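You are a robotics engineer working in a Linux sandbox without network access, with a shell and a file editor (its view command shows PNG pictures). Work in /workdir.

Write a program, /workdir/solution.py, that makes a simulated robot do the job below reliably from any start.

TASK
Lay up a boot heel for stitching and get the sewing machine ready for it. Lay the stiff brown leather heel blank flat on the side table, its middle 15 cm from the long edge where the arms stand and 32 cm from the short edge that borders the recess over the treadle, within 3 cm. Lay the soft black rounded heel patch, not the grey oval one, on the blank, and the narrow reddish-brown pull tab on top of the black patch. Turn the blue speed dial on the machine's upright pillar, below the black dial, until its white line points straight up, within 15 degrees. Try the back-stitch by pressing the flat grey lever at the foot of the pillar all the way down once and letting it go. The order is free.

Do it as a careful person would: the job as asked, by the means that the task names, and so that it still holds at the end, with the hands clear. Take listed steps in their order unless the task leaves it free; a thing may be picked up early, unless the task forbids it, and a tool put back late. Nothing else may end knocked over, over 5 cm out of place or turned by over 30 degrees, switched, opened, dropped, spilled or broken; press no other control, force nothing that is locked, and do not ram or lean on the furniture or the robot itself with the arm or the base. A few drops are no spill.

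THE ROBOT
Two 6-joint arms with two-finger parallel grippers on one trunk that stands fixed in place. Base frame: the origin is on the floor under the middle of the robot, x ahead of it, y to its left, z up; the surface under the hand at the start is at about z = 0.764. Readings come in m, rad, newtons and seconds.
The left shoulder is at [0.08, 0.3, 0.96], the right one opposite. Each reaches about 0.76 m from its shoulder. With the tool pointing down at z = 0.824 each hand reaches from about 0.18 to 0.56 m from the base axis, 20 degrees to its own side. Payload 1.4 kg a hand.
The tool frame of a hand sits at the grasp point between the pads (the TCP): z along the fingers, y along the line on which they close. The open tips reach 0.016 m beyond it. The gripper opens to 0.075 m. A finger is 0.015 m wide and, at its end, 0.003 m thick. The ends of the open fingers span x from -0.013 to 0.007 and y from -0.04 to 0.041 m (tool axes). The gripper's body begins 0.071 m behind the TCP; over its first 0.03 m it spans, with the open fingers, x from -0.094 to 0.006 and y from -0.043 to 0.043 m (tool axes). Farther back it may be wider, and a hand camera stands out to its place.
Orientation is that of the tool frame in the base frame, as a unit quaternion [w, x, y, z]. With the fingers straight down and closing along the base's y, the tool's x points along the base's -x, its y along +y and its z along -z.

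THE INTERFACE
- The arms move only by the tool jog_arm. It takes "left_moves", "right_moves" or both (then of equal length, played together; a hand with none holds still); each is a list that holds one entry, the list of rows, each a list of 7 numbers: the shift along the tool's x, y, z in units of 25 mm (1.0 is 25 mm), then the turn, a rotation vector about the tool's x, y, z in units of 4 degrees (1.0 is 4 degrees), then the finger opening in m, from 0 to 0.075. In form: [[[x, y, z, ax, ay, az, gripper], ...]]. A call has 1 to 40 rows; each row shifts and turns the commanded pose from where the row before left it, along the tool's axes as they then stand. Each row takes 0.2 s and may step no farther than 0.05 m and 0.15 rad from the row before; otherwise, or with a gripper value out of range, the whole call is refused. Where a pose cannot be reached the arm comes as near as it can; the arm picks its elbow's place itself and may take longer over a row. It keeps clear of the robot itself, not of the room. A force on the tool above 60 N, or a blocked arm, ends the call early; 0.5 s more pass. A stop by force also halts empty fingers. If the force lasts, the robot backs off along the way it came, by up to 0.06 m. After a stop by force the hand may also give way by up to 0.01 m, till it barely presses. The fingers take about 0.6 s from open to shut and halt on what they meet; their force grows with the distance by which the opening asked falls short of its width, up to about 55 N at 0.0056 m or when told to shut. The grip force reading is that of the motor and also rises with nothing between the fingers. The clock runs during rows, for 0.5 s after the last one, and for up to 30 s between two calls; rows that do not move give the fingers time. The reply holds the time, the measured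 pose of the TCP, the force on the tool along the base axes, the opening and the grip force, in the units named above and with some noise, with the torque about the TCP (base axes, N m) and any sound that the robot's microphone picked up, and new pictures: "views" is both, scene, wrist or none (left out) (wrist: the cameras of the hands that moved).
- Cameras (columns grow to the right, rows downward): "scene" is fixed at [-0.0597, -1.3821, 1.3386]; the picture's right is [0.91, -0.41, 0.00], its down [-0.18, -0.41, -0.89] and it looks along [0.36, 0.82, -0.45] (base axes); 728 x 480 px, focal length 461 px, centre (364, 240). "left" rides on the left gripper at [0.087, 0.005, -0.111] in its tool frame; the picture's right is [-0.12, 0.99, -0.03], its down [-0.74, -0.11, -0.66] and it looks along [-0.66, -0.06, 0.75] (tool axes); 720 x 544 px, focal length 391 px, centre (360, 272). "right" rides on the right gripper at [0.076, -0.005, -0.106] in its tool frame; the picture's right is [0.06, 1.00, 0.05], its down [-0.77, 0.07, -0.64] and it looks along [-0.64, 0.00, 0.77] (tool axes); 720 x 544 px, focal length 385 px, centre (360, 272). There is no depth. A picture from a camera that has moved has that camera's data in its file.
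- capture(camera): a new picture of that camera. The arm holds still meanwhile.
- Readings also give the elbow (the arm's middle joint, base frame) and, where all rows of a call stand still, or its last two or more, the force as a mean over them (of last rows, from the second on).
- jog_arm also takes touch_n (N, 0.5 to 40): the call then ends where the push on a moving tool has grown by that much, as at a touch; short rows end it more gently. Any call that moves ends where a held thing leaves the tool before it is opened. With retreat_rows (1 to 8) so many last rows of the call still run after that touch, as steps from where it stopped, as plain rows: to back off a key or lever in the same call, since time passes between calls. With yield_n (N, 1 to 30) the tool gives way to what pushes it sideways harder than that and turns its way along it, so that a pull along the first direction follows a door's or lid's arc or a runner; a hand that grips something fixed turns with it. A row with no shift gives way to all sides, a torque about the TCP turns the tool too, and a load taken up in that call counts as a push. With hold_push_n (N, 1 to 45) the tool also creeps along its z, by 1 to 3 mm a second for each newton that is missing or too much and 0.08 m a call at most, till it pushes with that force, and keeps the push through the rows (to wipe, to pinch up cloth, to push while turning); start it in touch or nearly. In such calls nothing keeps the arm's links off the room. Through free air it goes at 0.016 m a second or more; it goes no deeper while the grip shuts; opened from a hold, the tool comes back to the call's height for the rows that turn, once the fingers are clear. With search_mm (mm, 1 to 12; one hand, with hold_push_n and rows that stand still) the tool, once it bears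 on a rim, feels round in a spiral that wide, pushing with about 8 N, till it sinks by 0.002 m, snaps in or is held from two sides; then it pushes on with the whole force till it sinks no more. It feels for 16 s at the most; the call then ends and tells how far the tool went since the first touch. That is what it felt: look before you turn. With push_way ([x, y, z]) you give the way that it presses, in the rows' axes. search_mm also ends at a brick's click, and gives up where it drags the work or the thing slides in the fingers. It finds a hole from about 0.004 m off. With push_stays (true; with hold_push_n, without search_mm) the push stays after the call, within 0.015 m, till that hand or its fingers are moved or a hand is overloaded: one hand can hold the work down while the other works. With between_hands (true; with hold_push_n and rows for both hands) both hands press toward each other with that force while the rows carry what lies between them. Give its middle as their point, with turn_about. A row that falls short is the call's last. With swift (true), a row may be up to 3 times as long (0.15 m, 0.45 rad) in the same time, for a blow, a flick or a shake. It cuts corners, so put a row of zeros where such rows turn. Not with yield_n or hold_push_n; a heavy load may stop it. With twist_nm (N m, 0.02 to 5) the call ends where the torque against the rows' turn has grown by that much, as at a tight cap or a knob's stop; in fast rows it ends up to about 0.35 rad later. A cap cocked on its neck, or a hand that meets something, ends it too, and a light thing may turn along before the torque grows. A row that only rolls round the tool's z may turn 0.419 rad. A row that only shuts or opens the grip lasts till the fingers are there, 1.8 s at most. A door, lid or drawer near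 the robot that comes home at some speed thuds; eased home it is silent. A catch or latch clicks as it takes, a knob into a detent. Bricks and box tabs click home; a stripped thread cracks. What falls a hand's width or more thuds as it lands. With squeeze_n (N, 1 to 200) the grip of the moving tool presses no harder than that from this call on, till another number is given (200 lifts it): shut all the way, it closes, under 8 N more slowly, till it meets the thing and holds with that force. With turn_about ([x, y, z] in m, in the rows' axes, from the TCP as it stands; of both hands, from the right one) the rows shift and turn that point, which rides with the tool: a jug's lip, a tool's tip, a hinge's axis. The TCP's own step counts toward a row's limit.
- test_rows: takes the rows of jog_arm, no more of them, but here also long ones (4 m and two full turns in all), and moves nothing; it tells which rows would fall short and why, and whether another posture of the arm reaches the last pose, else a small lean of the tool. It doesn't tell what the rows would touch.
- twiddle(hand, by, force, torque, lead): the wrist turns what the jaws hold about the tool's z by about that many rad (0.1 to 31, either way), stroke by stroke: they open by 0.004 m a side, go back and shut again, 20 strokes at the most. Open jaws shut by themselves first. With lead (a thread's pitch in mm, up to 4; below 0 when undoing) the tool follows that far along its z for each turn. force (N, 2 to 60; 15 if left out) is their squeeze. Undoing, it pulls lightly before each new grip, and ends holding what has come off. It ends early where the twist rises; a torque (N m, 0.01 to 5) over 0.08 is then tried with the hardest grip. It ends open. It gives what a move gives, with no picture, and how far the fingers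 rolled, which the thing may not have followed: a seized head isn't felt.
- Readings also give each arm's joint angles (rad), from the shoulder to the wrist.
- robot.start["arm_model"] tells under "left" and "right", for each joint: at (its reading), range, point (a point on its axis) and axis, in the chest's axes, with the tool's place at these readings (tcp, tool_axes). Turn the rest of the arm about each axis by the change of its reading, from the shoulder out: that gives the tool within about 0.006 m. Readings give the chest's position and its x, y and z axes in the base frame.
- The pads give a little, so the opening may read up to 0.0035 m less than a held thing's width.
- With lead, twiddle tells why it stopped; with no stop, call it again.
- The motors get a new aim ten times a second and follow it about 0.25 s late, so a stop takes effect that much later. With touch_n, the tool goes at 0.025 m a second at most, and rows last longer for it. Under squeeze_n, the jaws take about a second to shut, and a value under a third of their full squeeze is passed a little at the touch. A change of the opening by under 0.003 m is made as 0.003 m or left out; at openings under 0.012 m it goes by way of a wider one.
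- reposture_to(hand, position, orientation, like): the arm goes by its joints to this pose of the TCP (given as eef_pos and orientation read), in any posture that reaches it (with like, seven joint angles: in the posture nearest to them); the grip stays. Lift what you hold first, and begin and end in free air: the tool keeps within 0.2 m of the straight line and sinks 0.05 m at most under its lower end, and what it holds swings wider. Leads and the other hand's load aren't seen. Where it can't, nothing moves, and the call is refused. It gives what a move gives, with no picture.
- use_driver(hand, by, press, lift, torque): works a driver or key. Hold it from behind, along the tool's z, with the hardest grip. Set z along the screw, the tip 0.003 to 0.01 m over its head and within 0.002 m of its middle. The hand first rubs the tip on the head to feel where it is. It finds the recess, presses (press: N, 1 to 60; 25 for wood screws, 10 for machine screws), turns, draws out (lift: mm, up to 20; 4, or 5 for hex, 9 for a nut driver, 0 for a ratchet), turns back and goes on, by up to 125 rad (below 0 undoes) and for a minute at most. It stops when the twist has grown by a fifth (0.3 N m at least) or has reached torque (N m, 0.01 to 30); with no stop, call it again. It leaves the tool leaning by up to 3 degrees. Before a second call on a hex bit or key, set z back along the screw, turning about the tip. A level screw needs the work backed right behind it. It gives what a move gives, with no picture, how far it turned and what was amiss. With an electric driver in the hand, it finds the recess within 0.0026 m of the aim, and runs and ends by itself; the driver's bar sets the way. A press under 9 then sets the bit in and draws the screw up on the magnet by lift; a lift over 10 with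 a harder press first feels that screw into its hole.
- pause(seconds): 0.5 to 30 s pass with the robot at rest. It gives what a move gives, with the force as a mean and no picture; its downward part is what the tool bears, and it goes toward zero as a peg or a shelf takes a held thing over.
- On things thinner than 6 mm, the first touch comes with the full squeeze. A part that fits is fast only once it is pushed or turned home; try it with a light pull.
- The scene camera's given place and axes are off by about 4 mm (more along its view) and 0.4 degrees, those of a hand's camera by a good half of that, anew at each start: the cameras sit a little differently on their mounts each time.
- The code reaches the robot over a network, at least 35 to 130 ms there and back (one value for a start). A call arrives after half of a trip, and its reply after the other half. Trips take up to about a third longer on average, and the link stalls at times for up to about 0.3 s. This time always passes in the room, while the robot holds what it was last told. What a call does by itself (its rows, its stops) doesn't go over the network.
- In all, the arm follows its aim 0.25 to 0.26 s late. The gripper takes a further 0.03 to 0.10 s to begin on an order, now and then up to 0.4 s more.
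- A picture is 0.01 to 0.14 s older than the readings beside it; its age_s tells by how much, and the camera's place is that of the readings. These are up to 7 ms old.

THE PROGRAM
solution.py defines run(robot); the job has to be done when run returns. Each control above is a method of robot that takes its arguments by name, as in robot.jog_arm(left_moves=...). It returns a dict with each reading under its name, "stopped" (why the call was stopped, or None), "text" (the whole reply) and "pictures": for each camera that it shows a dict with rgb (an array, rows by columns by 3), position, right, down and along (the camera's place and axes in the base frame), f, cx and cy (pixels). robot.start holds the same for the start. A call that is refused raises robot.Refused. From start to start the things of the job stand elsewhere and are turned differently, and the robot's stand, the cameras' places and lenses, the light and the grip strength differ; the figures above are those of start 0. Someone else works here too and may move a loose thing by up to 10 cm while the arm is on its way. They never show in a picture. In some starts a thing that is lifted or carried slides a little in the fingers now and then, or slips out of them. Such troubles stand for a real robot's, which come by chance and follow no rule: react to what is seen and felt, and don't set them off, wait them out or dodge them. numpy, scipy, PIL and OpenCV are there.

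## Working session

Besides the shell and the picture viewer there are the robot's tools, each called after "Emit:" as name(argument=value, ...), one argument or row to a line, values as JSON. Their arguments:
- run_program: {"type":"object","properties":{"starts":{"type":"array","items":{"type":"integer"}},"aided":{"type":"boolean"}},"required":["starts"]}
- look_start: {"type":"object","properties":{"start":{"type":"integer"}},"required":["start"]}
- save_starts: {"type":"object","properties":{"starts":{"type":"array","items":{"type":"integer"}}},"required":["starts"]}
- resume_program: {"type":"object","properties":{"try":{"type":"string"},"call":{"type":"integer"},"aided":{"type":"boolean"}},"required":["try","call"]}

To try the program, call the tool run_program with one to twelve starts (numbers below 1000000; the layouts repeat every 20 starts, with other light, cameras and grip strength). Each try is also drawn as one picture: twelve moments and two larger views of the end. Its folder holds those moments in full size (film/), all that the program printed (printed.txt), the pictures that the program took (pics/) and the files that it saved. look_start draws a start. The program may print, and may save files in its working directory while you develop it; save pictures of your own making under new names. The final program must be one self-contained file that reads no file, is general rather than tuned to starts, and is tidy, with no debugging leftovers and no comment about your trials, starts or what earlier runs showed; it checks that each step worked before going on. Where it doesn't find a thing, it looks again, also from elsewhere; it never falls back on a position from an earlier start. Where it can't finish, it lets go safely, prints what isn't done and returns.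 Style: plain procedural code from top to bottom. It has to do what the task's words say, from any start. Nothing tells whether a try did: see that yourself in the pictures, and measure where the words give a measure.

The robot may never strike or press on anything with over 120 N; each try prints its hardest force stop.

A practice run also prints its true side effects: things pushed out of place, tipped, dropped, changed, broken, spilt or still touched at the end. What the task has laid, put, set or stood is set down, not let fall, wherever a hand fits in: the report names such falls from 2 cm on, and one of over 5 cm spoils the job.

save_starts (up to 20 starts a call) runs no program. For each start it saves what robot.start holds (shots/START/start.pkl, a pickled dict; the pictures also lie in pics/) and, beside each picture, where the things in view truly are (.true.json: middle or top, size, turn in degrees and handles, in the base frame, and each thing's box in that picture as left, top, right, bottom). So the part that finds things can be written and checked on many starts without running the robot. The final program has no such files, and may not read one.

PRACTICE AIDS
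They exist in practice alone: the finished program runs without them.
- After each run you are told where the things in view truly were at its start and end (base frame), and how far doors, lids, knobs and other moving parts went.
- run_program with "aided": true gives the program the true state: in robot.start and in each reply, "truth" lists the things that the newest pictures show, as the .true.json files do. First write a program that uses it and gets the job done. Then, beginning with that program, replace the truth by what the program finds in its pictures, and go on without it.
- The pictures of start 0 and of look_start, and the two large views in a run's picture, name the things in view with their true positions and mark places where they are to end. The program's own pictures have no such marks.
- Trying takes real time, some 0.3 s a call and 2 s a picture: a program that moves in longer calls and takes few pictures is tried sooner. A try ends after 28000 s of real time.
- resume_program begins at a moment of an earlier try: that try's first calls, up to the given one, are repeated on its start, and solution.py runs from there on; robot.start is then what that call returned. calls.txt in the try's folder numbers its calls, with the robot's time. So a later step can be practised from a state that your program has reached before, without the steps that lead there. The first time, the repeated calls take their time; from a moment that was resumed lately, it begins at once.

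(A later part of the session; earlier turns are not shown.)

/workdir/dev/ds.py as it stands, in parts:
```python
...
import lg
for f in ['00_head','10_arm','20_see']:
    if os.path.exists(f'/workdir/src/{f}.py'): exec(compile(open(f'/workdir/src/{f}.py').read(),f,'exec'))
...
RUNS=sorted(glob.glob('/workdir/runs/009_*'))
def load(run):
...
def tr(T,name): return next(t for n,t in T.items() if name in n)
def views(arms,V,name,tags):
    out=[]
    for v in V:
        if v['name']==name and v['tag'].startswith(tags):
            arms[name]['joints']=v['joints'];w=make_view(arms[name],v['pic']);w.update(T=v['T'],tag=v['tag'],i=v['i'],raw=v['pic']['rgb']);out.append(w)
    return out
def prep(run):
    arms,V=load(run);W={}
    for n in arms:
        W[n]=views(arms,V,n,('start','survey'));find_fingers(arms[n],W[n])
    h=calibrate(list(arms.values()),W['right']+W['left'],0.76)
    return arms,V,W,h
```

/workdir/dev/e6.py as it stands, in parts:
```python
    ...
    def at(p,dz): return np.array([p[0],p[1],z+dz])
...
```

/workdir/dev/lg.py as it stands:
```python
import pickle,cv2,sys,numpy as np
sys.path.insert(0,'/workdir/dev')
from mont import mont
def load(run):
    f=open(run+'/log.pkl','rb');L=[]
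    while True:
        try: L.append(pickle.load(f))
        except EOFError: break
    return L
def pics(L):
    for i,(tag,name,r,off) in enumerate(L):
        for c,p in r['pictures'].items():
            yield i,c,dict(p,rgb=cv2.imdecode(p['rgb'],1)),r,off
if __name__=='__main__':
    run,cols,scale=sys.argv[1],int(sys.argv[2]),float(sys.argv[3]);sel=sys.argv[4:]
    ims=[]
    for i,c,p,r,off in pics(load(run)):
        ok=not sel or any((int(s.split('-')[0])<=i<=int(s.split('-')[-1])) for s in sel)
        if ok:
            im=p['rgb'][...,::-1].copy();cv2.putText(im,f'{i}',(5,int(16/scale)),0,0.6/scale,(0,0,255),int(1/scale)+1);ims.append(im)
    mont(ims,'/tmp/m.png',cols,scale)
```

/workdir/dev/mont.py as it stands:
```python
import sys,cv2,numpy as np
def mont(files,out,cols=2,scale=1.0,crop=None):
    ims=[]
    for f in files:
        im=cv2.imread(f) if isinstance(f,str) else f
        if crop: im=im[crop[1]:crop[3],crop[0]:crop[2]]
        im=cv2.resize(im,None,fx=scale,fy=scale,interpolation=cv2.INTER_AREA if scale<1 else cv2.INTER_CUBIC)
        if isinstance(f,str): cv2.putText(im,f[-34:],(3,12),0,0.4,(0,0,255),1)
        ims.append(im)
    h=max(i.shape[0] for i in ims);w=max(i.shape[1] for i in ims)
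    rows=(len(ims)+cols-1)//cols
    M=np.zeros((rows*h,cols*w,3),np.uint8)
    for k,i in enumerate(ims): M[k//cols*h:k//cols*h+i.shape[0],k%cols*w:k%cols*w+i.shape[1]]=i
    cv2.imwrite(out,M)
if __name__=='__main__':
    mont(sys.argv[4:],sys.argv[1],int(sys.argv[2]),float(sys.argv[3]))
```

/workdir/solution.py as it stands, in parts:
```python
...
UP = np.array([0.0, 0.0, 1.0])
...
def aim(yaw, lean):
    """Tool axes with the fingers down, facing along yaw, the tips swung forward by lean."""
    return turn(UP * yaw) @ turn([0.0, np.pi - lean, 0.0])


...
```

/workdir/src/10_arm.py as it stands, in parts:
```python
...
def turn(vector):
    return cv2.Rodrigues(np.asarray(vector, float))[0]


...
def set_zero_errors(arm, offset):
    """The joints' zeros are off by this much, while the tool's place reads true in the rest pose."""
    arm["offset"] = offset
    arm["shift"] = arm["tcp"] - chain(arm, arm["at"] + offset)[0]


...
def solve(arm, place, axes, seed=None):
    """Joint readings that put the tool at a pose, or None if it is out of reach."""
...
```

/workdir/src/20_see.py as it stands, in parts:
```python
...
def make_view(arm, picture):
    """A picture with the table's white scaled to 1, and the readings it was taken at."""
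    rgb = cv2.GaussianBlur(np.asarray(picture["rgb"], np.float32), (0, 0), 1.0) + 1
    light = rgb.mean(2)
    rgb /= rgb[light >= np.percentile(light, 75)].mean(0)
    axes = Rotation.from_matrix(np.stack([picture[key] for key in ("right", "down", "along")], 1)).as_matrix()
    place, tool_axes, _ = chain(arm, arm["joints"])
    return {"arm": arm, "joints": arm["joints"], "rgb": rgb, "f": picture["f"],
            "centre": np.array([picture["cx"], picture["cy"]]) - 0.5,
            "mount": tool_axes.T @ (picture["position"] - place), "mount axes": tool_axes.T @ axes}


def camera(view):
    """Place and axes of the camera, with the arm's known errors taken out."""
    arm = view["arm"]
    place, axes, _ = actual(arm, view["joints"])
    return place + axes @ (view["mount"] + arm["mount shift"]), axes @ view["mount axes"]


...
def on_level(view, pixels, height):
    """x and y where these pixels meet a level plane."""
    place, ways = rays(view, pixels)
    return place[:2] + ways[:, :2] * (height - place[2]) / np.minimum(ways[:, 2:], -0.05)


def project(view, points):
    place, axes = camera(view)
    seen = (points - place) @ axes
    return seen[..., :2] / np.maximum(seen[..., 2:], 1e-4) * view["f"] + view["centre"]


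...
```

View /tmp/m.png

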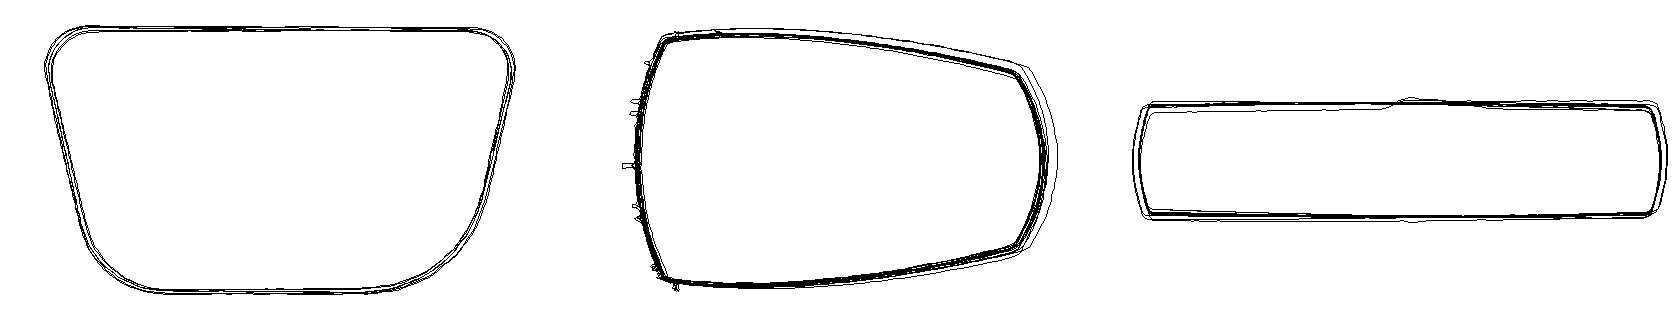

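```bash
cd /workdir && cat > /tmp/a.py <<'E'
exec(open('/workdir/dev/ds.py').read())
import json
arms,V=load(RUNS[0]);A=arms['right'];Lf=arms['left']
LAY=[]
for s in range(20):
    T={}
    for f in glob.glob(f'shots/{s}/pics/*.true.json'):
        j=json.load(open(f))
        for t in (j if isinstance(j,list) else j.get('things',[])): T[t['name']]=t
    try: b=tr(T,'blank');y=np.radians(b['yaw']);z=b['foot_top_z'][0]
    except StopIteration: print(s,'no blank');continue
    R=turn(UP*y)
    try: p=np.array(tr(T,'black heel')['centre']);o=p-R@[-.091,-.165,0]
    except StopIteration: o=np.array(tr(T,'pull tab')['centre'])-R@[-.082,-.375,0];p=o+R@[-.091,-.165,0]
    g=o+R@[-.272,-.31,0];t=o+R@[-.082,-.375,0]
    def ml(arm,c): return next((l for l in range(-25,45,2) if all(solve(arm,np.r_[c[:2],z+dz],aim(y,np.radians(l))) is not None for dz in (.015,.05))),None)
    l=ml(A,p);cam=g+[0,0,.027]+aim(y,np.radians(l))@[.085,0,-.108]
    print(s,'yaw',b['yaw'],'blank',b['centre'][:2],ml(A,b['centre']),'goal',g[:2].round(3),ml(A,g),ml(Lf,g),'patch',p[:2],l,ml(Lf,p),'tab',ml(A,t),'cam',cam)
    LAY.append((s,y,z,o,np.array(b['centre'])))
pickle.dump(LAY,open('dev/lay.pkl','wb'))
for run in RUNS[:4]:
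    arms,V=load(run);print(run,tr(V[12]['T'],'blank'))
E
python3 /tmp/a.py
```

```text
0 yaw -4.0 blank [0.298, 0.041] -25 goal [ 0.31 -0.2 ] -25 29 patch [ 0.5  -0.07] 7 27 tab -9 cam [ 0.22 -0.19  0.89]
1 yaw 6.0 blank [0.418, -0.077] -13 goal [ 0.38 -0.15] -25 29 patch [0.54 0.01] 25 23 tab 13 cam [ 0.25 -0.16  0.86]
2 yaw 6.0 blank [0.366, -0.071] -23 goal [ 0.36 -0.11] -25 7 patch [0.53 0.05] 29 15 tab 11 cam [ 0.24 -0.12  0.85]
3 yaw -5.0 blank [0.251, -0.101] -25 goal [ 0.35 -0.18] -25 27 patch [ 0.54 -0.05] 17 33 tab 1 cam [ 0.24 -0.17  0.86]
4 yaw 0.0 blank [0.441, 0.075] 17 goal [ 0.3  -0.14] -25 5 patch [0.48 0.  ] 11 11 tab -7 cam [ 0.2  -0.14  0.88]
5 yaw 3.0 blank [0.419, 0.01] -1 goal [ 0.38 -0.15] -25 25 patch [0.55 0.01] 27 27 tab 11 cam [ 0.25 -0.15  0.85]
6 yaw -1.0 blank [0.251, 0.089] -25 goal [ 0.29 -0.15] -25 5 patch [ 0.48 -0.01] 9 11 tab -11 cam [ 0.19 -0.15  0.89]
7 yaw 1.0 blank [0.269, -0.035] -25 goal [ 0.34 -0.12] -25 5 patch [0.52 0.03] 23 15 tab 3 cam [ 0.22 -0.13  0.85]
8 yaw -5.0 blank [0.309, 0.034] -25 goal [ 0.32 -0.22] -25 41 patch [ 0.51 -0.09] 5 35 tab -7 cam [ 0.23 -0.21  0.88]
9 yaw 4.0 blank [0.253, -0.086] -25 goal [ 0.35 -0.14] -25 15 patch [0.52 0.02] 23 17 tab 5 cam [ 0.23 -0.15  0.85]
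10 yaw -2.0 blank [0.377, 0.002] -15 goal [ 0.36 -0.24] -25 None patch [ 0.55 -0.1 ] 13 43 tab 5 cam [ 0.25 -0.23  0.88]
11 yaw 2.0 blank [0.378, -0.133] -25 goal [ 0.37 -0.17] -25 33 patch [ 0.55 -0.02] 21 29 tab 9 cam [ 0.25 -0.18  0.86]
12 yaw 0.0 blank [0.324, -0.189] -25 goal [ 0.33 -0.23] -25 None patch [ 0.51 -0.08] 7 33 tab -3 cam [ 0.23 -0.23  0.89]
13 yaw -6.0 blank [0.225, -0.084] -25 goal [ 0.31 -0.24] -25 None patch [ 0.5  -0.12] -1 37 tab -11 cam [ 0.22 -0.24  0.89]
14 yaw 1.0 blank [0.267, -0.047] -25 goal [ 0.37 -0.15] -25 21 patch [0.55 0.  ] 27 25 tab 9 cam [ 0.25 -0.15  0.84]
15 yaw -5.0 blank [0.262, 0.038] -25 goal [ 0.28 -0.15] -25 3 patch [ 0.47 -0.02] 5 13 tab -15 cam [ 0.18 -0.14  0.89]
16 yaw 1.0 blank [0.216, -0.018] -25 goal [ 0.32 -0.17] -25 21 patch [ 0.5  -0.02] 11 19 tab -5 cam [ 0.21 -0.17  0.87]
17 yaw 4.0 blank [0.365, 0.15] 21 goal [ 0.31 -0.11] -25 -9 patch [0.48 0.05] 19 3 tab -1 cam [ 0.2  -0.12  0.85]
18 yaw -5.0 blank [0.262, -0.078] -25 goal [ 0.32 -0.23] -25 None patch [ 0.51 -0.11] 3 37 tab -9 cam [ 0.23 -0.23  0.89]
19 yaw -2.0 blank [0.357, -0.042] -25 goal [ 0.37 -0.24] -25 None patch [ 0.55 -0.1 ] 15 None tab 5 cam [ 0.26 -0.23  0.87]
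/workdir/runs/009_start101 {'name': 'flat heel counter blank', 'centre': [0.418, -0.077, 0.769], 'size': [0.115, 0.065, 0.004], 'yaw': 6.0, 'tilt': 0, 'foot_top_z': [0.767, 0.771]}
/workdir/runs/009_start103 {'name': 'flat heel counter blank', 'centre': [0.251, -0.101, 0.757], 'size': [0.115, 0.065, 0.004], 'yaw': -5.0, 'tilt': 0, 'foot_top_z': [0.755, 0.759]}
/workdir/runs/009_start104 {'name': 'flat heel counter blank', 'centre': [0.441, 0.075, 0.765], 'size': [0.115, 0.065, 0.004], 'yaw': 0.0, 'tilt': 0, 'foot_top_z': [0.763, 0.767]}
/workdir/runs/009_start108 {'name': 'flat heel counter blank', 'centre': [0.244, -0.014, 0.756], 'size': [0.115, 0.065, 0.004], 'yaw': -5.0, 'tilt': 0, 'foot_top_z': [0.754, 0.758]}
```

```bash
cd /workdir && cat > src/22_find.py <<'E'


# ---------------------------------------------------------------- finding the pieces and the table's corner

def likeness(rgb, colour):
    """How much each pixel looks like a colour, from 0 to 1."""
    light = rgb.mean(-1)
    redness = (rgb[..., 0] - rgb[..., 2]) / (rgb[..., 0] + rgb[..., 2])
    grey = np.clip((0.16 - abs(redness)) / 0.08, 0, 1)
    if colour == "brown":
        return np.clip((redness - 0.06) / 0.12, 0, 1)
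    if colour == "black":
        return grey * np.clip((0.55 - light) / 0.2, 0, 1)
    return grey * np.clip((light - 0.3) / 0.2, 0, 1)


def trace(corners, count=80):
    """Even points along a counter-clockwise line through corners given in mm, with the outward normals."""
    corners = np.array(corners) / 1000
    lengths = np.r_[0, np.cumsum(np.linalg.norm(np.diff(corners, axis=0), axis=1))]
    marks = np.stack([np.interp(np.linspace(0, lengths[-1], count + 1), lengths, values) for values in corners.T], 1)
    ahead = np.diff(marks, axis=0)
    return marks[:-1] + ahead / 2, ahead @ [[0, -1], [1, 0]] / np.linalg.norm(ahead, axis=1, keepdims=True)


def spin(points, yaw):
    return np.asarray(points) @ turn(UP * yaw)[:2, :2].T


def on_table(table, xy):
    """Whether there is table top at these places."""
    x, y = np.moveaxis(spin(xy - table["corner"], -table["yaw"]), -1, 0)
    return (x > 0) & ((y < 0) | (x > RECESS_DEPTH))


def search(views, table, colour, corners, yaws, near=None):
    """The place and yaw at which an outline best fits a colour's edges on the table, and the share that fits."""
    cell = 0.002
    grid = np.stack(np.meshgrid(np.arange(0.08, 0.76, cell), np.arange(-0.62, 0.4, cell)), -1)
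    points = np.dstack([grid, np.full(grid.shape[:2], table["height"] + 0.003)])
    total, weights = np.zeros(grid.shape[:2]), np.zeros(grid.shape[:2])
    for view in views:
        place = camera(view)[0]
        values = np.where(view["arm"]["hand mask"], np.nan, likeness(view["rgb"], colour))
        values = cv2.remap(np.float32(values), np.float32(project(view, points)), None, cv2.INTER_NEAREST,
                           borderValue=np.nan)
        share = np.clip((MOUNT_UNDERSIDE - table["height"]) / (place[2] - table["height"]), 0, 1)
        known = np.isfinite(values) & (grid[..., 0] + share * (place[0] - grid[..., 0]) > MOUNT_FRONT)
        weight = known / np.sum((points - place) ** 2, -1)
        total += weight * np.nan_to_num(values)
        weights += weight
    if "corner" in table:
        weights *= on_table(table, grid)
    plan = cv2.GaussianBlur(total / np.where(weights > 0, weights, np.nan), (5, 5), 1.5)
    edges = [np.float32(np.nan_to_num(slope)) * -3.8 for slope in np.gradient(plan)[::-1]]
    allowed = 1 if near is None else np.linalg.norm(grid - near[0], axis=-1) < near[1]
    line, normals = trace(corners)
    half = int(np.linalg.norm(line, axis=1).max() / cell) + 1
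    best = (0.0, None, None)
    for yaw in yaws:
        cells = tuple(np.int32(np.round(spin(line, yaw) / cell) + half).T[::-1])
        fit = 0
        for edge, part in zip(edges, spin(normals, yaw).T):
            kernel = np.zeros((2 * half + 1, 2 * half + 1), np.float32)
            np.add.at(kernel, cells, part / len(line))
            fit = fit + cv2.filter2D(edge, -1, kernel, borderType=cv2.BORDER_CONSTANT) * allowed
        if fit.max() > best[0]:
            best = (fit.max(), grid.reshape(-1, 2)[fit.argmax()], yaw)
    return best
E
cat > src/02_const.py <<'E'

# The pieces: outline about the middle in mm, long axis along x.
PIECES = {
    "heel blank": {"colour": "brown", "outline": [
        (-48, -32.5), (48, -32.5), (55, -29), (57.5, -22), (48, 18), (39, 28), (28, 32.5), (-28, 32.5), (-39, 28),
        (-48, 18), (-57.5, -22), (-55, -29), (-48, -32.5)]},
    "black patch": {"colour": "black", "outline": [
        (-50, 0), (-48, -16), (-43.5, -29.5), (-20, -31), (12, -28), (43, -21.5), (49, -9), (49, 9), (43, 21.5),
        (12, 28), (-20, 31), (-43.5, 29.5), (-48, 16), (-50, 0)]},
    "pull tab": {"colour": "brown", "outline": [
        (-65, 0), (-63, -14), (63, -14), (65, 0), (63, 14), (-63, 14), (-65, 0)]},
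}
TABLE_CORNER = [(230, 0), (0, 0), (0, -350)]   # the short edge at the recess, then the long edge, in mm
RECESS_DEPTH = 0.275
MOUNT_FRONT, MOUNT_UNDERSIDE, MOUNT_TOP = 0.155, 0.81, 0.88   # the plate that carries the arms
E
sed -i "s/\['00_head','10_arm','20_see'\]/['00_head','02_const','10_arm','20_see','22_find','24_machine']/" dev/ds.py
cat >> dev/ds.py <<'E'
def cached(run):
    f='/tmp/prep_'+os.path.basename(run)+'.pkl'
    arms,V=load(run);W={n:views(arms,V,n,('start','survey')) for n in arms}
    if not os.path.exists(f):
        a,_,_,h=prep(run);pickle.dump(({n:{k:a[n][k] for k in ('offset','shift','mount shift','hand mask')} for n in a},h),open(f,'wb'))
    a,h=pickle.load(open(f,'rb'))
    for n in a: arms[n].update(a[n])
    return arms,V,W,h
def frame(V):
    T=V[-1]['T'];y=np.radians(tr([v for v in V if any('blank' in n for n in v['T'])][0]['T'],'blank')['yaw']);o=np.array(tr(T,'reverse')['pivot']);o[2]=tr(T,'blank')['foot_top_z'][0];return o,y,turn(UP*y)
E
cat > /tmp/a.py <<'E'
exec(open('/workdir/dev/ds.py').read())
import time
NM={'heel blank':'blank','black patch':'black heel','pull tab':'pull tab'}
for k,run in enumerate(RUNS):
    arms,V,W,h=cached(run);o,y,R=frame(V);table={'height':h};A=W['right']+W['left'];t=time.time()
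    s,c,yaw=search(A,table,'white',TABLE_CORNER,np.radians(np.arange(-15,16)));table.update(corner=c,yaw=yaw)
    print(run[-3:],'corner %.2f'%s,(c+spin([.15,-.32],yaw)-(o+R@[-.272,-.31,0])[:2])*1000,'%.1f'%np.degrees(yaw-y),'%.1fs'%(time.time()-t))
    for n,P in PIECES.items():
        out=[]
        for vs in [A]+[[w] for w in views(arms,V,'right',('hover '+NM[n],))]:
            t=time.time();s,c,yaw=search(vs,table,P['colour'],P['outline'],np.radians(np.arange(-180,180,4)))
            out.append('%.2f %s %.0f %.1fs'%(s,((c-tr(vs[min(8,len(vs)-1)]['T'],NM[n])['centre'][:2])*1000).round(),np.degrees(yaw-y),time.time()-t))
        print('   ',n[:5],*out,sep=' | ')
E
python3 /tmp/a.py
```

```text
101 corner 0.66 [-4.27 11.17] 0.0 0.8s
    | heel  | 0.86 [-2. -1.] -2 1.6s | 0.99 [-4.  1.] 2 1.4s | 0.92 [-4.  1.] 2 1.4s
    | black | 0.72 [-7. -1.] -2 1.7s | 0.74 [ 1. -1.] -2 1.4s | 0.85 [-3.  1.] 2 1.5s
    | pull  | 0.72 [-4.  1.] -178 2.0s | 0.81 [ 0. -3.] -182 1.8s | 0.87 [ 0. -1.] -182 1.8s
103 corner 0.58 [ 4.03 11.7 ] 2.0 1.0s
    | heel  | 0.66 [-3.  1.] 1 1.9s | 0.73 [-3. -1.] 1 1.7s | 0.66 [-3. -1.] 1 1.6s
    | black | 0.82 [-4.  1.] 1 2.0s | 1.00 [0. 1.] 1 1.7s | 0.99 [0. 1.] 1 1.7s
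    | pull  | 0.79 [-2.  1.] 1 2.1s | 0.93 [0. 1.] 1 1.8s | 0.96 [-2.  1.] 1 1.8s
104 corner 0.79 [1.56 7.67] 1.0 1.0s
    | heel  | 0.84 [-1.  1.] 0 1.9s | 0.72 [3. 3.] 0 1.7s | 0.68 [3. 3.] 0 1.7s
    | black | 0.84 [-3.  0.] 0 2.0s | 0.73 [1. 0.] 0 1.7s | 0.96 [1. 0.] 0 1.7s
    | pull  | 0.80 [-2.  0.] -180 2.0s | 0.84 [-2.  0.] -180 1.6s | 0.85 [-2.  0.] -180 1.6s
108 corner 0.71 [-1.48  7.26] 0.0 0.8s
    | heel  | 0.62 [-3.  2.] 1 1.6s | 0.55 [2. 2.] -3 1.5s | 0.49 [2. 0.] -3 1.4s
    | black | 0.84 [-2.  1.] 1 1.7s | 0.91 [ 2. -1.] 1 1.5s | 1.01 [0. 1.] 1 1.5s
    | pull  | 0.81 [-4.  1.] 1 1.9s | 0.84 [-2. -1.] 1 1.7s | 0.86 [-2. -1.] 1 1.8s
112 corner 0.67 [1. 6.] 0.0 1.0s
    | heel  | 0.82 [ 0. -1.] 0 1.8s | 1.00 [0. 1.] 0 1.6s | 0.92 [ 0. -1.] 0 1.6s
    | black | 0.82 [-2. -1.] 0 2.0s | 1.00 [0. 3.] 0 1.8s | 1.00 [0. 1.] 0 1.7s
    | pull  | 0.73 [-1.  1.] -180 2.1s | 0.86 [-1. -1.] -180 1.8s | 0.88 [ 1. -1.] -180 1.8s
113 corner 0.55 [5.45 2.01] 1.0 0.9s
    | heel  | 0.64 [-1.  2.] -2 1.9s | 0.76 [-3.  0.] -2 1.7s | 0.39 [-4. -2.] -2 1.7s
    | black | 0.78 [-1.  1.] -2 1.9s | 0.99 [-1. -1.] -2 1.6s | 1.00 [-1.  1.] 2 1.6s
    | pull  | 0.74 [0. 1.] 2 2.1s | 0.93 [ 0. -1.] 2 1.8s | 0.93 [0. 1.] 2 1.8s
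115 corner 0.55 [ 1.52 10.26] 0.0 1.0s
    | heel  | 0.82 [-2.  2.] 1 1.9s | 0.98 [-4.  2.] 1 1.6s | 0.96 [-4.  0.] 1 1.6s
    | black | 0.77 [ 0. -1.] -3 2.0s | 1.00 [0. 1.] 1 1.7s | 0.99 [0. 3.] 1 1.7s
    | pull  | 0.68 [-1. -1.] 1 2.1s | 0.94 [-1. -1.] 1 1.8s | 0.94 [-1. -1.] 1 1.7s
116 corner 0.61 [ 2.11 12.37] 0.0 0.8s
    | heel  | 0.63 [0. 0.] -1 1.6s | 0.75 [-4.  0.] -1 1.4s | 0.76 [-2. -2.] -1 1.4s
    | black | 0.89 [ 0. -1.] -1 1.6s | 0.75 [4. 1.] -1 1.4s | 0.97 [0. 1.] -1 1.4s
    | pull  | 0.86 [ 0. -1.] -181 1.7s | 0.82 [ 0. -1.] -181 1.5s | 0.85 [ 0. -1.] -181 1.7s
117 corner 0.84 [-1.75  9.51] -1.0 0.9s
    | heel  | 0.88 [1. 0.] 0 1.8s | 0.75 [3. 4.] 0 1.5s | 0.72 [5. 4.] 0 1.5s
    | black | 0.83 [1. 0.] 0 1.8s | 0.83 [5. 0.] 0 1.6s | 0.95 [3. 0.] 0 1.5s
    | pull  | 0.83 [-1. -1.] -180 1.9s | 0.86 [ 1. -3.] -180 1.7s | 0.94 [ 1. -1.] -180 1.7s
119 corner 0.73 [0.05 5.75] 1.0 0.9s
    | heel  | 0.84 [-1.  0.] -2 1.8s | 0.84 [-1.  0.] -2 1.5s | 0.81 [-1.  0.] -2 1.6s
    | black | 0.85 [-2.  2.] 2 1.8s | 0.81 [4. 2.] -2 1.5s | 0.95 [2. 2.] -2 1.5s
    | pull  | 0.78 [-2.  2.] -178 1.9s | 0.78 [4. 0.] -178 1.7s | 0.81 [2. 0.] -178 1.7s
```

```bash
cd /workdir && cat >> dev/ds.py <<'E'
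def ortho(w,h,o=np.zeros(3),y=0,xr=(0.08,0.76),yr=(-0.62,0.4),cell=0.002):
    g=np.stack(np.meshgrid(np.arange(*xr,cell),np.arange(*yr,cell)),-1);g=spin(g,y)+o[:2]
    return cv2.remap(np.uint8(np.clip(w['rgb'][...,::-1]*220,0,255))*~w['arm']['hand mask'][...,None],np.float32(project(w,np.dstack([g,np.full(g.shape[:2],h)]))),None,1)
E
cat > /tmp/a.py <<'E'
exec(open('/workdir/dev/ds.py').read())
from mont import mont
ims=[]
for run in [RUNS[1],RUNS[6],RUNS[5]]:
    arms,V,W,h=cached(run);o,y,R=frame(V)
    for w in [W['right'][i] for i in (4,5,6,7)]+[W['left'][i] for i in (1,2)]:
        im=ortho(w,h,o,y,(-.5,-.1),(-.4,.1),0.0015);c=np.int32([(-.422+.5)/.0015,(.01+.4)/.0015])
        cv2.line(im,tuple(c),(c[0],0),(0,0,255));cv2.line(im,tuple(c),(400,c[1]),(0,0,255));ims.append(im)
mont(ims,'/tmp/m.png',6,1)
E
python3 /tmp/a.py
```

```text
(no output)
```

View /tmp/m.png

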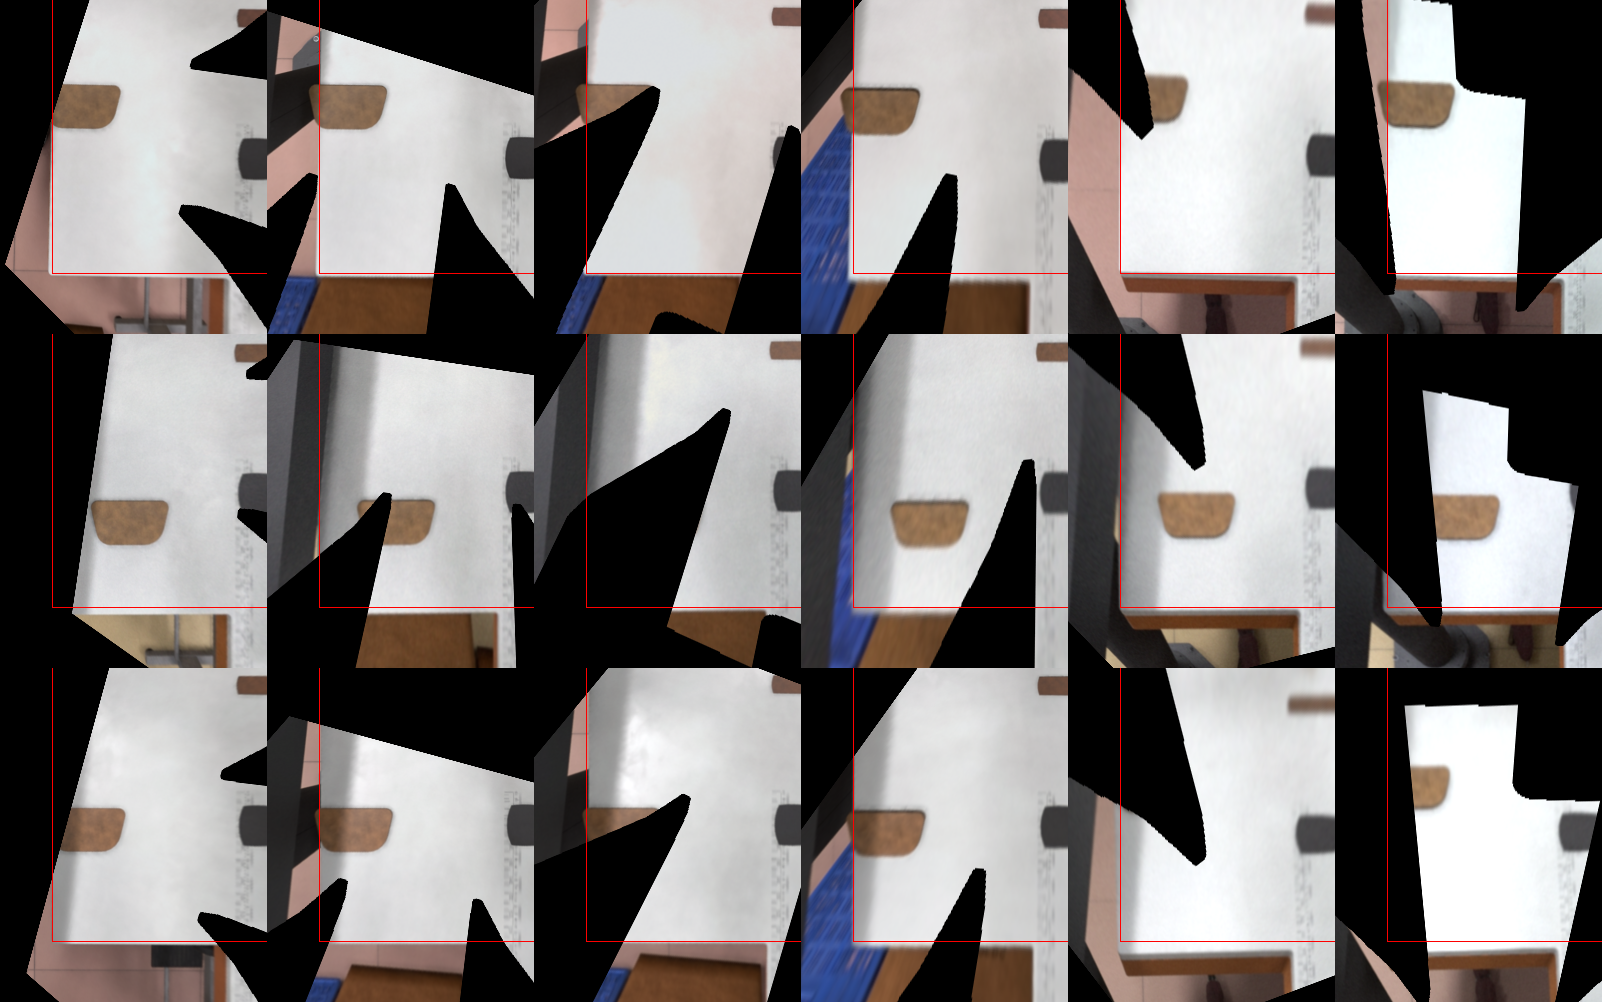

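```bash
cd /workdir && cat > /tmp/a.py <<'E'
exec(open('/workdir/dev/ds.py').read())
LAY=pickle.load(open('dev/lay.pkl','rb'));rng=np.random.default_rng(0)
C=[cached(r) for r in RUNS[:6]]
arms=load(RUNS[0])[0]
def vis(w,p,R,pts,m=0):
    s=(pts-(p+R@w['mount']))@(R@w['mount axes']);u=np.int32(s[:,:2]/np.maximum(s[:,2:],1e-3)*w['f']+w['centre'])
    ok=(u[:,0]>=m)&(u[:,0]<720-m)&(u[:,1]>=m)&(u[:,1]<544-m)
    if 'dist' not in w: w['dist']=ndimage.distance_transform_edt(~w['arm']['hand mask'])
    ok[ok]=w['dist'][u[ok,1],u[ok,0]]>m;return ok
def RR(x): return aim(*np.radians(x[3:5]))@turn([np.radians(x[5]),0,0])
z3=lambda p,z=0:np.c_[p,np.full(len(p),z)]
patch=z3(trace(PIECES['black patch']['outline'],20)[0]+[.331,-.18]);tab=z3(trace(PIECES['pull tab']['outline'],20)[0]+[.34,-.39])
good=[]
for i in range(40000):
    x=np.r_[rng.uniform([.1,-.2,.12],[.26,.05,.25]).round(2),rng.integers([-20,-2,-6],[4,8,7])*5];R=RR(x)
    if not all(vis(c[2]['left'][0],x[:3],R,patch,25).all() for c in C): continue
    n=0
    for s,y,z,o,b in [LAY[i] for i in (19,10,13,17,15,1)]:
        T=turn(UP*y);c=np.r_[(o+T@[-.422,.015,0])[:2],z];p=c+T@x[:3];cam=p+T@R@[.085,0,-.108]
        if solve(arms['left'],p+[.005,-.005,.005],T@R) is None or (cam[0]<.2 and cam[2]<.93): break
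    else: good.append((x,all(vis(c[2]['left'][0],x[:3],R,tab,20).all() for c in C)))
print(len(good))
s,y,z,o,b=LAY[12];T=turn(UP*y);c=np.r_[(o+T@[-.422,.015,0])[:2],z];A=arms['left'];w=dict(C[0][2]['left'][0],arm=A);I=[]
for x,t in good:
    set_zero_errors(A,np.zeros(6));w['joints']=solve(A,c+T@x[:3],T@RR(x))
    if w['joints'] is None: I.append(np.zeros((6,6)));continue
    pts=c+(np.r_[patch,tab] if t else patch)@T.T;u=project(w,pts);J=[]
    for e in np.eye(6): set_zero_errors(A,e*1e-4);J.append((on_level(w,u,z)-pts[:,:2]).ravel()*1e7)
    J=np.array(J)*ZERO_SPREAD[:,None]*0.2;J*=0.3/np.linalg.norm(pts-camera(w)[0],axis=1).repeat(2);I.append(J@J.T)
I=np.array(I);sel=[0,1,2,3]
for it in range(16):
    k=it%4;H=np.eye(6)+sum(I[j] for i,j in enumerate(sel) if i!=k);cov=np.linalg.inv(H+I);sel[k]=np.argmin(np.einsum('nii,i->n',cov,ZERO_SPREAD**2))
print([good[j] for j in sel],np.degrees(np.sqrt(np.diag(cov[sel[k]]))*ZERO_SPREAD))
VR=[(0.37,-0.23,0.90,-25,25,-20),(0.38,-0.06,0.92,-20,30,10),(0.41,-0.16,1.01,0,10,-5),(0.28,-0.09,0.99,0,0,0),(0.33,-0.12,0.97,90,0,0),(0.40,-0.21,1.0,95,-10,10),(0.44,-0.36,0.96,75,25,0),(0.43,-0.38,0.91,95,10,30)]
for extra in ([],[(0.30,0.02,0.87,0,-20,0)],[(0.30,0.0,0.90,0,-20,0)],[(0.32,-0.02,0.87,0,-25,0)],[(0.3,0.03,0.88,0,-20,10)],[(0.3,0.03,0.88,0,-20,-10)],[(0.33,0.0,0.88,10,-25,-20)]):
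    out=[]
    for s,y,z,o,b in LAY:
        T=turn(UP*y);c=np.r_[(o+T@[-.422,.015,0])[:2],z];r=[]
        for pts in (b+z3(trace(PIECES['heel blank']['outline'])[0]*1.15)@T.T,c+z3(trace([(-8,0),(-8,-350)])[0])@T.T,c+z3(trace([(270,0),(0,0)])[0])@T.T):
            v=0
            for x in VR+extra:
                cam=x[:3]+RR(x)@[.085,0,-.108];v=v|vis(C[1][2]['right'][0],np.array(x[:3]),RR(x),pts,5)&(pts[:,0]+(.81-z)/(cam[2]-z)*(cam[0]-pts[:,0])>.155)
            r.append(v.mean())
        out.append(r)
    print(extra,[solve(arms['right'],np.array(x[:3]),RR(x)) is not None for x in extra],np.min(out,0),np.mean(out,0))
E
time python3 /tmp/a.py
```

```text
4976
[(array([  0.22,  -0.12,   0.12, -40.  ,  35.  ,  25.  ]), True), (array([ 0.12,  0.04,  0.25, -5.  , 30.  , 15.  ]), True), (array([ 0.11, -0.18,  0.14,  0.  , 35.  ,  0.  ]), True), (array([  0.11,  -0.19,   0.23, -30.  ,  20.  ,  10.  ]), True)] [0.11 0.18 0.27 0.29 0.1  0.14]
[] [] [1.   0.93 1.  ] [1. 1. 1.]
[(0.3, 0.02, 0.87, 0, -20, 0)] [True] [1.   0.93 1.  ] [1. 1. 1.]
[(0.3, 0.0, 0.9, 0, -20, 0)] [False] [1.   0.93 1.  ] [1. 1. 1.]
[(0.32, -0.02, 0.87, 0, -25, 0)] [False] [1.   0.93 1.  ] [1. 1. 1.]
[(0.3, 0.03, 0.88, 0, -20, 10)] [False] [1.   0.93 1.  ] [1. 1. 1.]
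[(0.3, 0.03, 0.88, 0, -20, -10)] [True] [1.   0.93 1.  ] [1. 1. 1.]
[(0.33, 0.0, 0.88, 10, -25, -20)] [True] [1.   0.93 1.  ] [1. 1. 1.]
real	0m58.820s
user	0m58.399s
sys	0m0.536s
```

```bash
cd /workdir && cat > /tmp/a.py <<'E'
exec(open('/workdir/dev/ds.py').read())
from mont import mont
ims=[]
for run in [RUNS[6],RUNS[7]]:
    arms,V,W,h=cached(run);o,y,R=frame(V);print(o,y,h)
    for w in [W['right'][i] for i in (5,7)]+views(arms,V,'right',('hover blank',))[1:]:
        im=w['raw'][...,::-1].copy()
        for (x,z),c in (((.15,.81),(0,0,255)),((.15,.88),(0,128,255)),((.2,.83),(0,255,0)),((.2,.88),(255,255,0))):
            for u in project(w,np.array([[x,yy,z] for yy in np.arange(-.46,.461,.02)])):
                if abs(u).max()<2000: cv2.circle(im,tuple(np.int32(u)),3,c,-1)
        ims.append(im)
mont(ims,'/tmp/m.png',3,.7)
E
python3 /tmp/a.py
```

```text
[0.58 0.13 0.76] -0.08726646259971647 0.7617256124599365
[0.59 0.14 0.76] 0.017453292519943295 0.756780443163981
```

View /tmp/m.png

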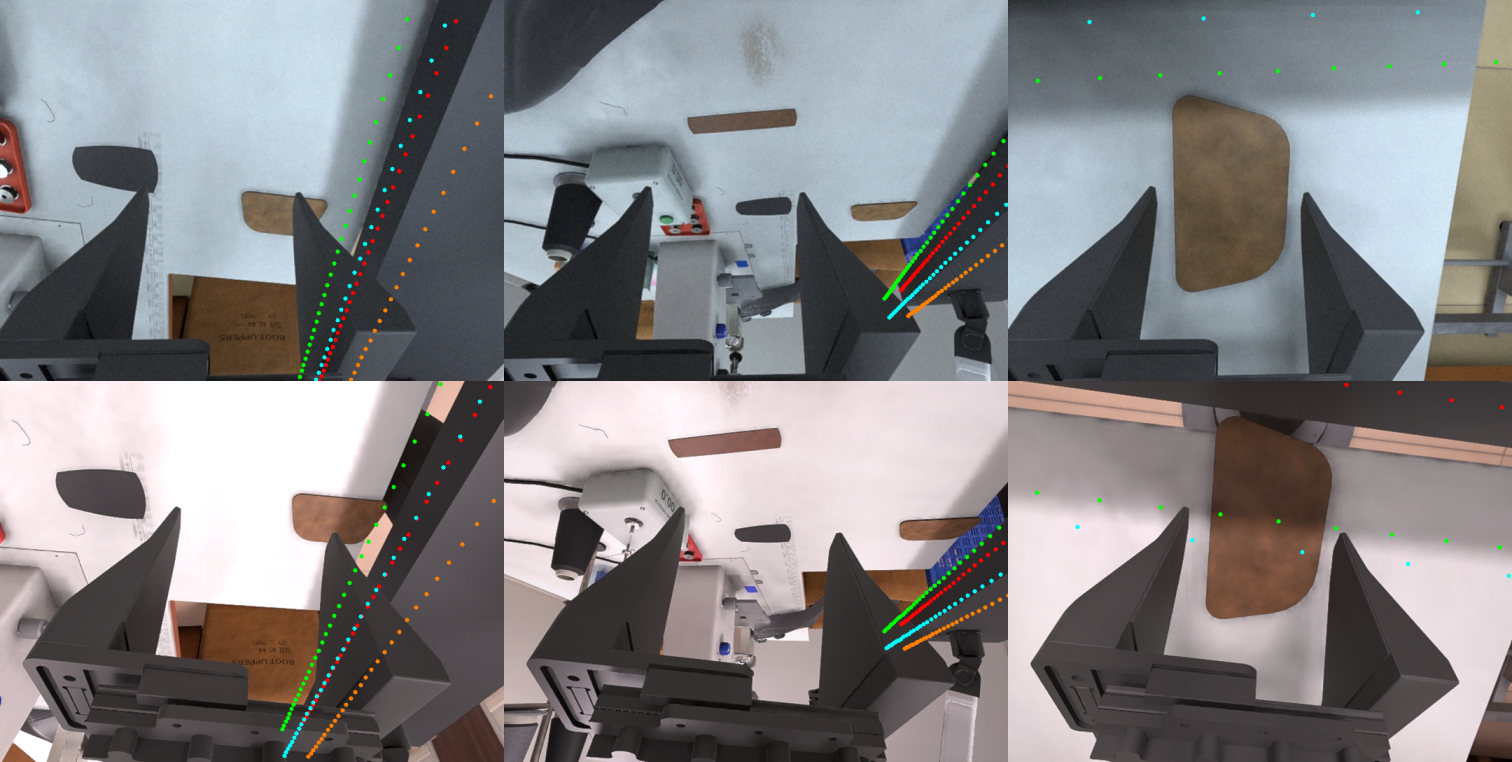

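```bash
cd /workdir && cat > /tmp/a.py <<'E'
exec(open('/workdir/dev/ds.py').read())
xs=np.arange(.12,.22,.001);zs=np.arange(.765,.92,.001);S=np.zeros((len(xs),len(zs)))
X,Z=np.meshgrid(xs,zs,indexing='ij')
for run in RUNS:
    arms,V,W,h=cached(run);s=0
    for w in [W['right'][i] for i in (5,6,7,8)]+views(arms,V,'right',('hover blank',))+[W['left'][i] for i in (1,2)]:
        l=np.log(ndimage.gaussian_filter(w['rgb'].mean(2),1.5));g=np.hypot(*np.gradient(l))*~w['arm']['hand mask'];g=np.minimum(g,.03)
        v=np.array([cv2.remap(np.float32(g),np.float32(project(w,np.dstack([X,X*0+y,Z]))),None,1) for y in np.arange(-.4,.4,.01)])
        n=(v>0).sum(0);s=s+v.sum(0)/np.maximum(n,10)
    S+=s
pk=np.argwhere((S==ndimage.maximum_filter(S,9)))
print(sorted([(round(S[tuple(p)],2),round(xs[p[0]],3),round(zs[p[1]],3)) for p in pk])[::-1][:6])
cv2.imwrite('/tmp/m.png',cv2.resize(np.uint8((S.T[::-1]-S.min())/np.ptp(S)*255),None,fx=3,fy=3))
E
python3 /tmp/a.py | sed 's/np.float64//g'
```

```text
[((1.58), (0.159), (0.791)), ((1.5), (0.153), (0.783)), ((1.35), (0.159), (0.855)), ((0.97), (0.211), (0.765)), ((0.91), (0.199), (0.852)), ((0.86), (0.164), (0.768))]
```

View /tmp/m.png

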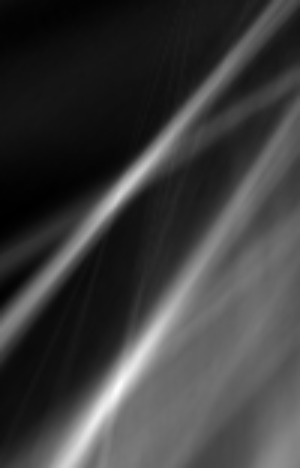

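```bash
cd /workdir && sed -i 's/= 0.155, 0.81, 0.88 /= 0.165, 0.79, 0.856 /; s/^TABLE_CORNER.*/TABLE_EDGES = [(270, 120), (270, 0), (0, 0), (0, -300)]   # back of the recess, short edge, long edge, in mm/; s/^RECESS_DEPTH.*/RECESS_DEPTH = 0.27/' src/02_const.py
cat > /tmp/a.py <<'E'
exec(open('/workdir/dev/ds.py').read())
LAY=pickle.load(open('dev/lay.pkl','rb'));rng=np.random.default_rng(0)
C=[cached(r) for r in RUNS[:4]]
arms=load(RUNS[0])[0]
def vis(w,p,R,pts,m=0):
    s=(pts-(p+R@w['mount']))@(R@w['mount axes']);u=np.int32(s[:,:2]/np.maximum(s[:,2:],1e-3)*w['f']+w['centre'])
    ok=(u[:,0]>=m)&(u[:,0]<720-m)&(u[:,1]>=m)&(u[:,1]<544-m)
    if 'dist' not in w: w['dist']=ndimage.distance_transform_edt(~w['arm']['hand mask'])
    ok[ok]=w['dist'][u[ok,1],u[ok,0]]>m;return ok
def RR(x): return aim(*np.radians(x[3:5]))@turn([np.radians(x[5]),0,0])
z3=lambda p,z=0:np.c_[p,np.full(len(p),z)]
P=np.concatenate([np.r_[(o+turn(UP*y)@[-.425,.015,0])[:2],z]+z3(trace([(100,8),(-8,8),(-8,-300)],30)[0])@turn(UP*y).T for s,y,z,o,b in LAY])
res=[]
for i in range(12000):
    x=np.r_[rng.uniform([.3,-.35,.87],[.45,.0,.95]).round(2),rng.integers([15,-2,-9],[29,8,3])*5];R=RR(x);cam=x[:3]+R@[.085,0,-.108]
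    if cam[0]>.47: continue
    v=np.mean([vis(c[2]['right'][0],x[:3],R,P,5)&(P[:,0]+(.79-P[:,2])/(cam[2]-P[:,2])*(cam[0]-P[:,0])>.165) for c in C],0).reshape(20,-1).mean(1)
    res.append((v.mean()+v.min(),v.min(),list(x)))
n=0
for r in sorted(res)[::-1]:
    x=np.array(r[2]);q=solve(arms['right'],x[:3],RR(x))
    if q is not None:
        print(r[0]-r[1],r[1],x,q);n+=1
        if n>6: break
E
time python3 /tmp/a.py
```

```text
0.9979166666666669 0.9666666666666667 [  0.33  -0.27   0.88  80.    35.   -30.  ] [-0.09  0.53  1.69  1.49  1.   -1.82]
0.99375 0.9666666666666667 [  0.38  -0.19   0.88  90.    30.   -25.  ] [ 0.18  0.66  1.42  1.46  1.02 -1.62]
0.9875 0.95 [  0.35  -0.18   0.88  90.    25.   -30.  ] [ 0.26  0.64  1.47  1.49  1.07 -1.55]
0.9870833333333335 0.95 [  0.4   -0.15   0.92 110.    35.    -5.  ] [ 0.26  0.51  1.44  1.35  0.97 -1.74]
0.9941666666666666 0.9333333333333333 [  0.33  -0.22   0.88  95.    35.   -15.  ] [ 0.09  0.35  1.87  1.24  0.98 -1.75]
0.9837499999999999 0.9416666666666667 [  0.36  -0.13   0.89 110.    35.   -10.  ] [ 0.35  0.48  1.62  1.25  0.97 -1.69]
0.9837499999999999 0.925 [  0.35  -0.25   0.87 100.    35.   -15.  ] [ 0.01  0.47  1.75  1.34  1.04 -1.93]
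real	0m5.024s
user	0m4.892s
sys	0m0.332s
```

```bash
cd /workdir && cat > /tmp/a.py <<'E'
exec(open('/workdir/dev/ds.py').read())
from mont import mont
ims=[];lv=[]
for run in RUNS:
    arms,V,W,h=cached(run);o,y,R=frame(V);d=o+R@[0.005,.0105,.175]
    for w in [W['left'][6]]+views(arms,V,'left',('dial',))[1:3]:
        u=project(w,d);ims.append(cv2.getRectSubPix(w['raw'][...,::-1].copy(),(120,120),tuple(u)))
    w=views(arms,V,'left',('lever',))[0]
    lv.append(ortho(w,h+.082,o,y,(-.11,.014),(-.03,.2),0.00075))
mont(ims[0::3]+ims[1::3]+ims[2::3],'/tmp/m1.png',10,1.38);mont(lv,'/tmp/m2.png',10,1)
a,b=cv2.imread('/tmp/m1.png'),cv2.imread('/tmp/m2.png');cv2.imwrite('/tmp/m.png',np.vstack([a,b]))
E
python3 /tmp/a.py
```

```text
(no output)
```

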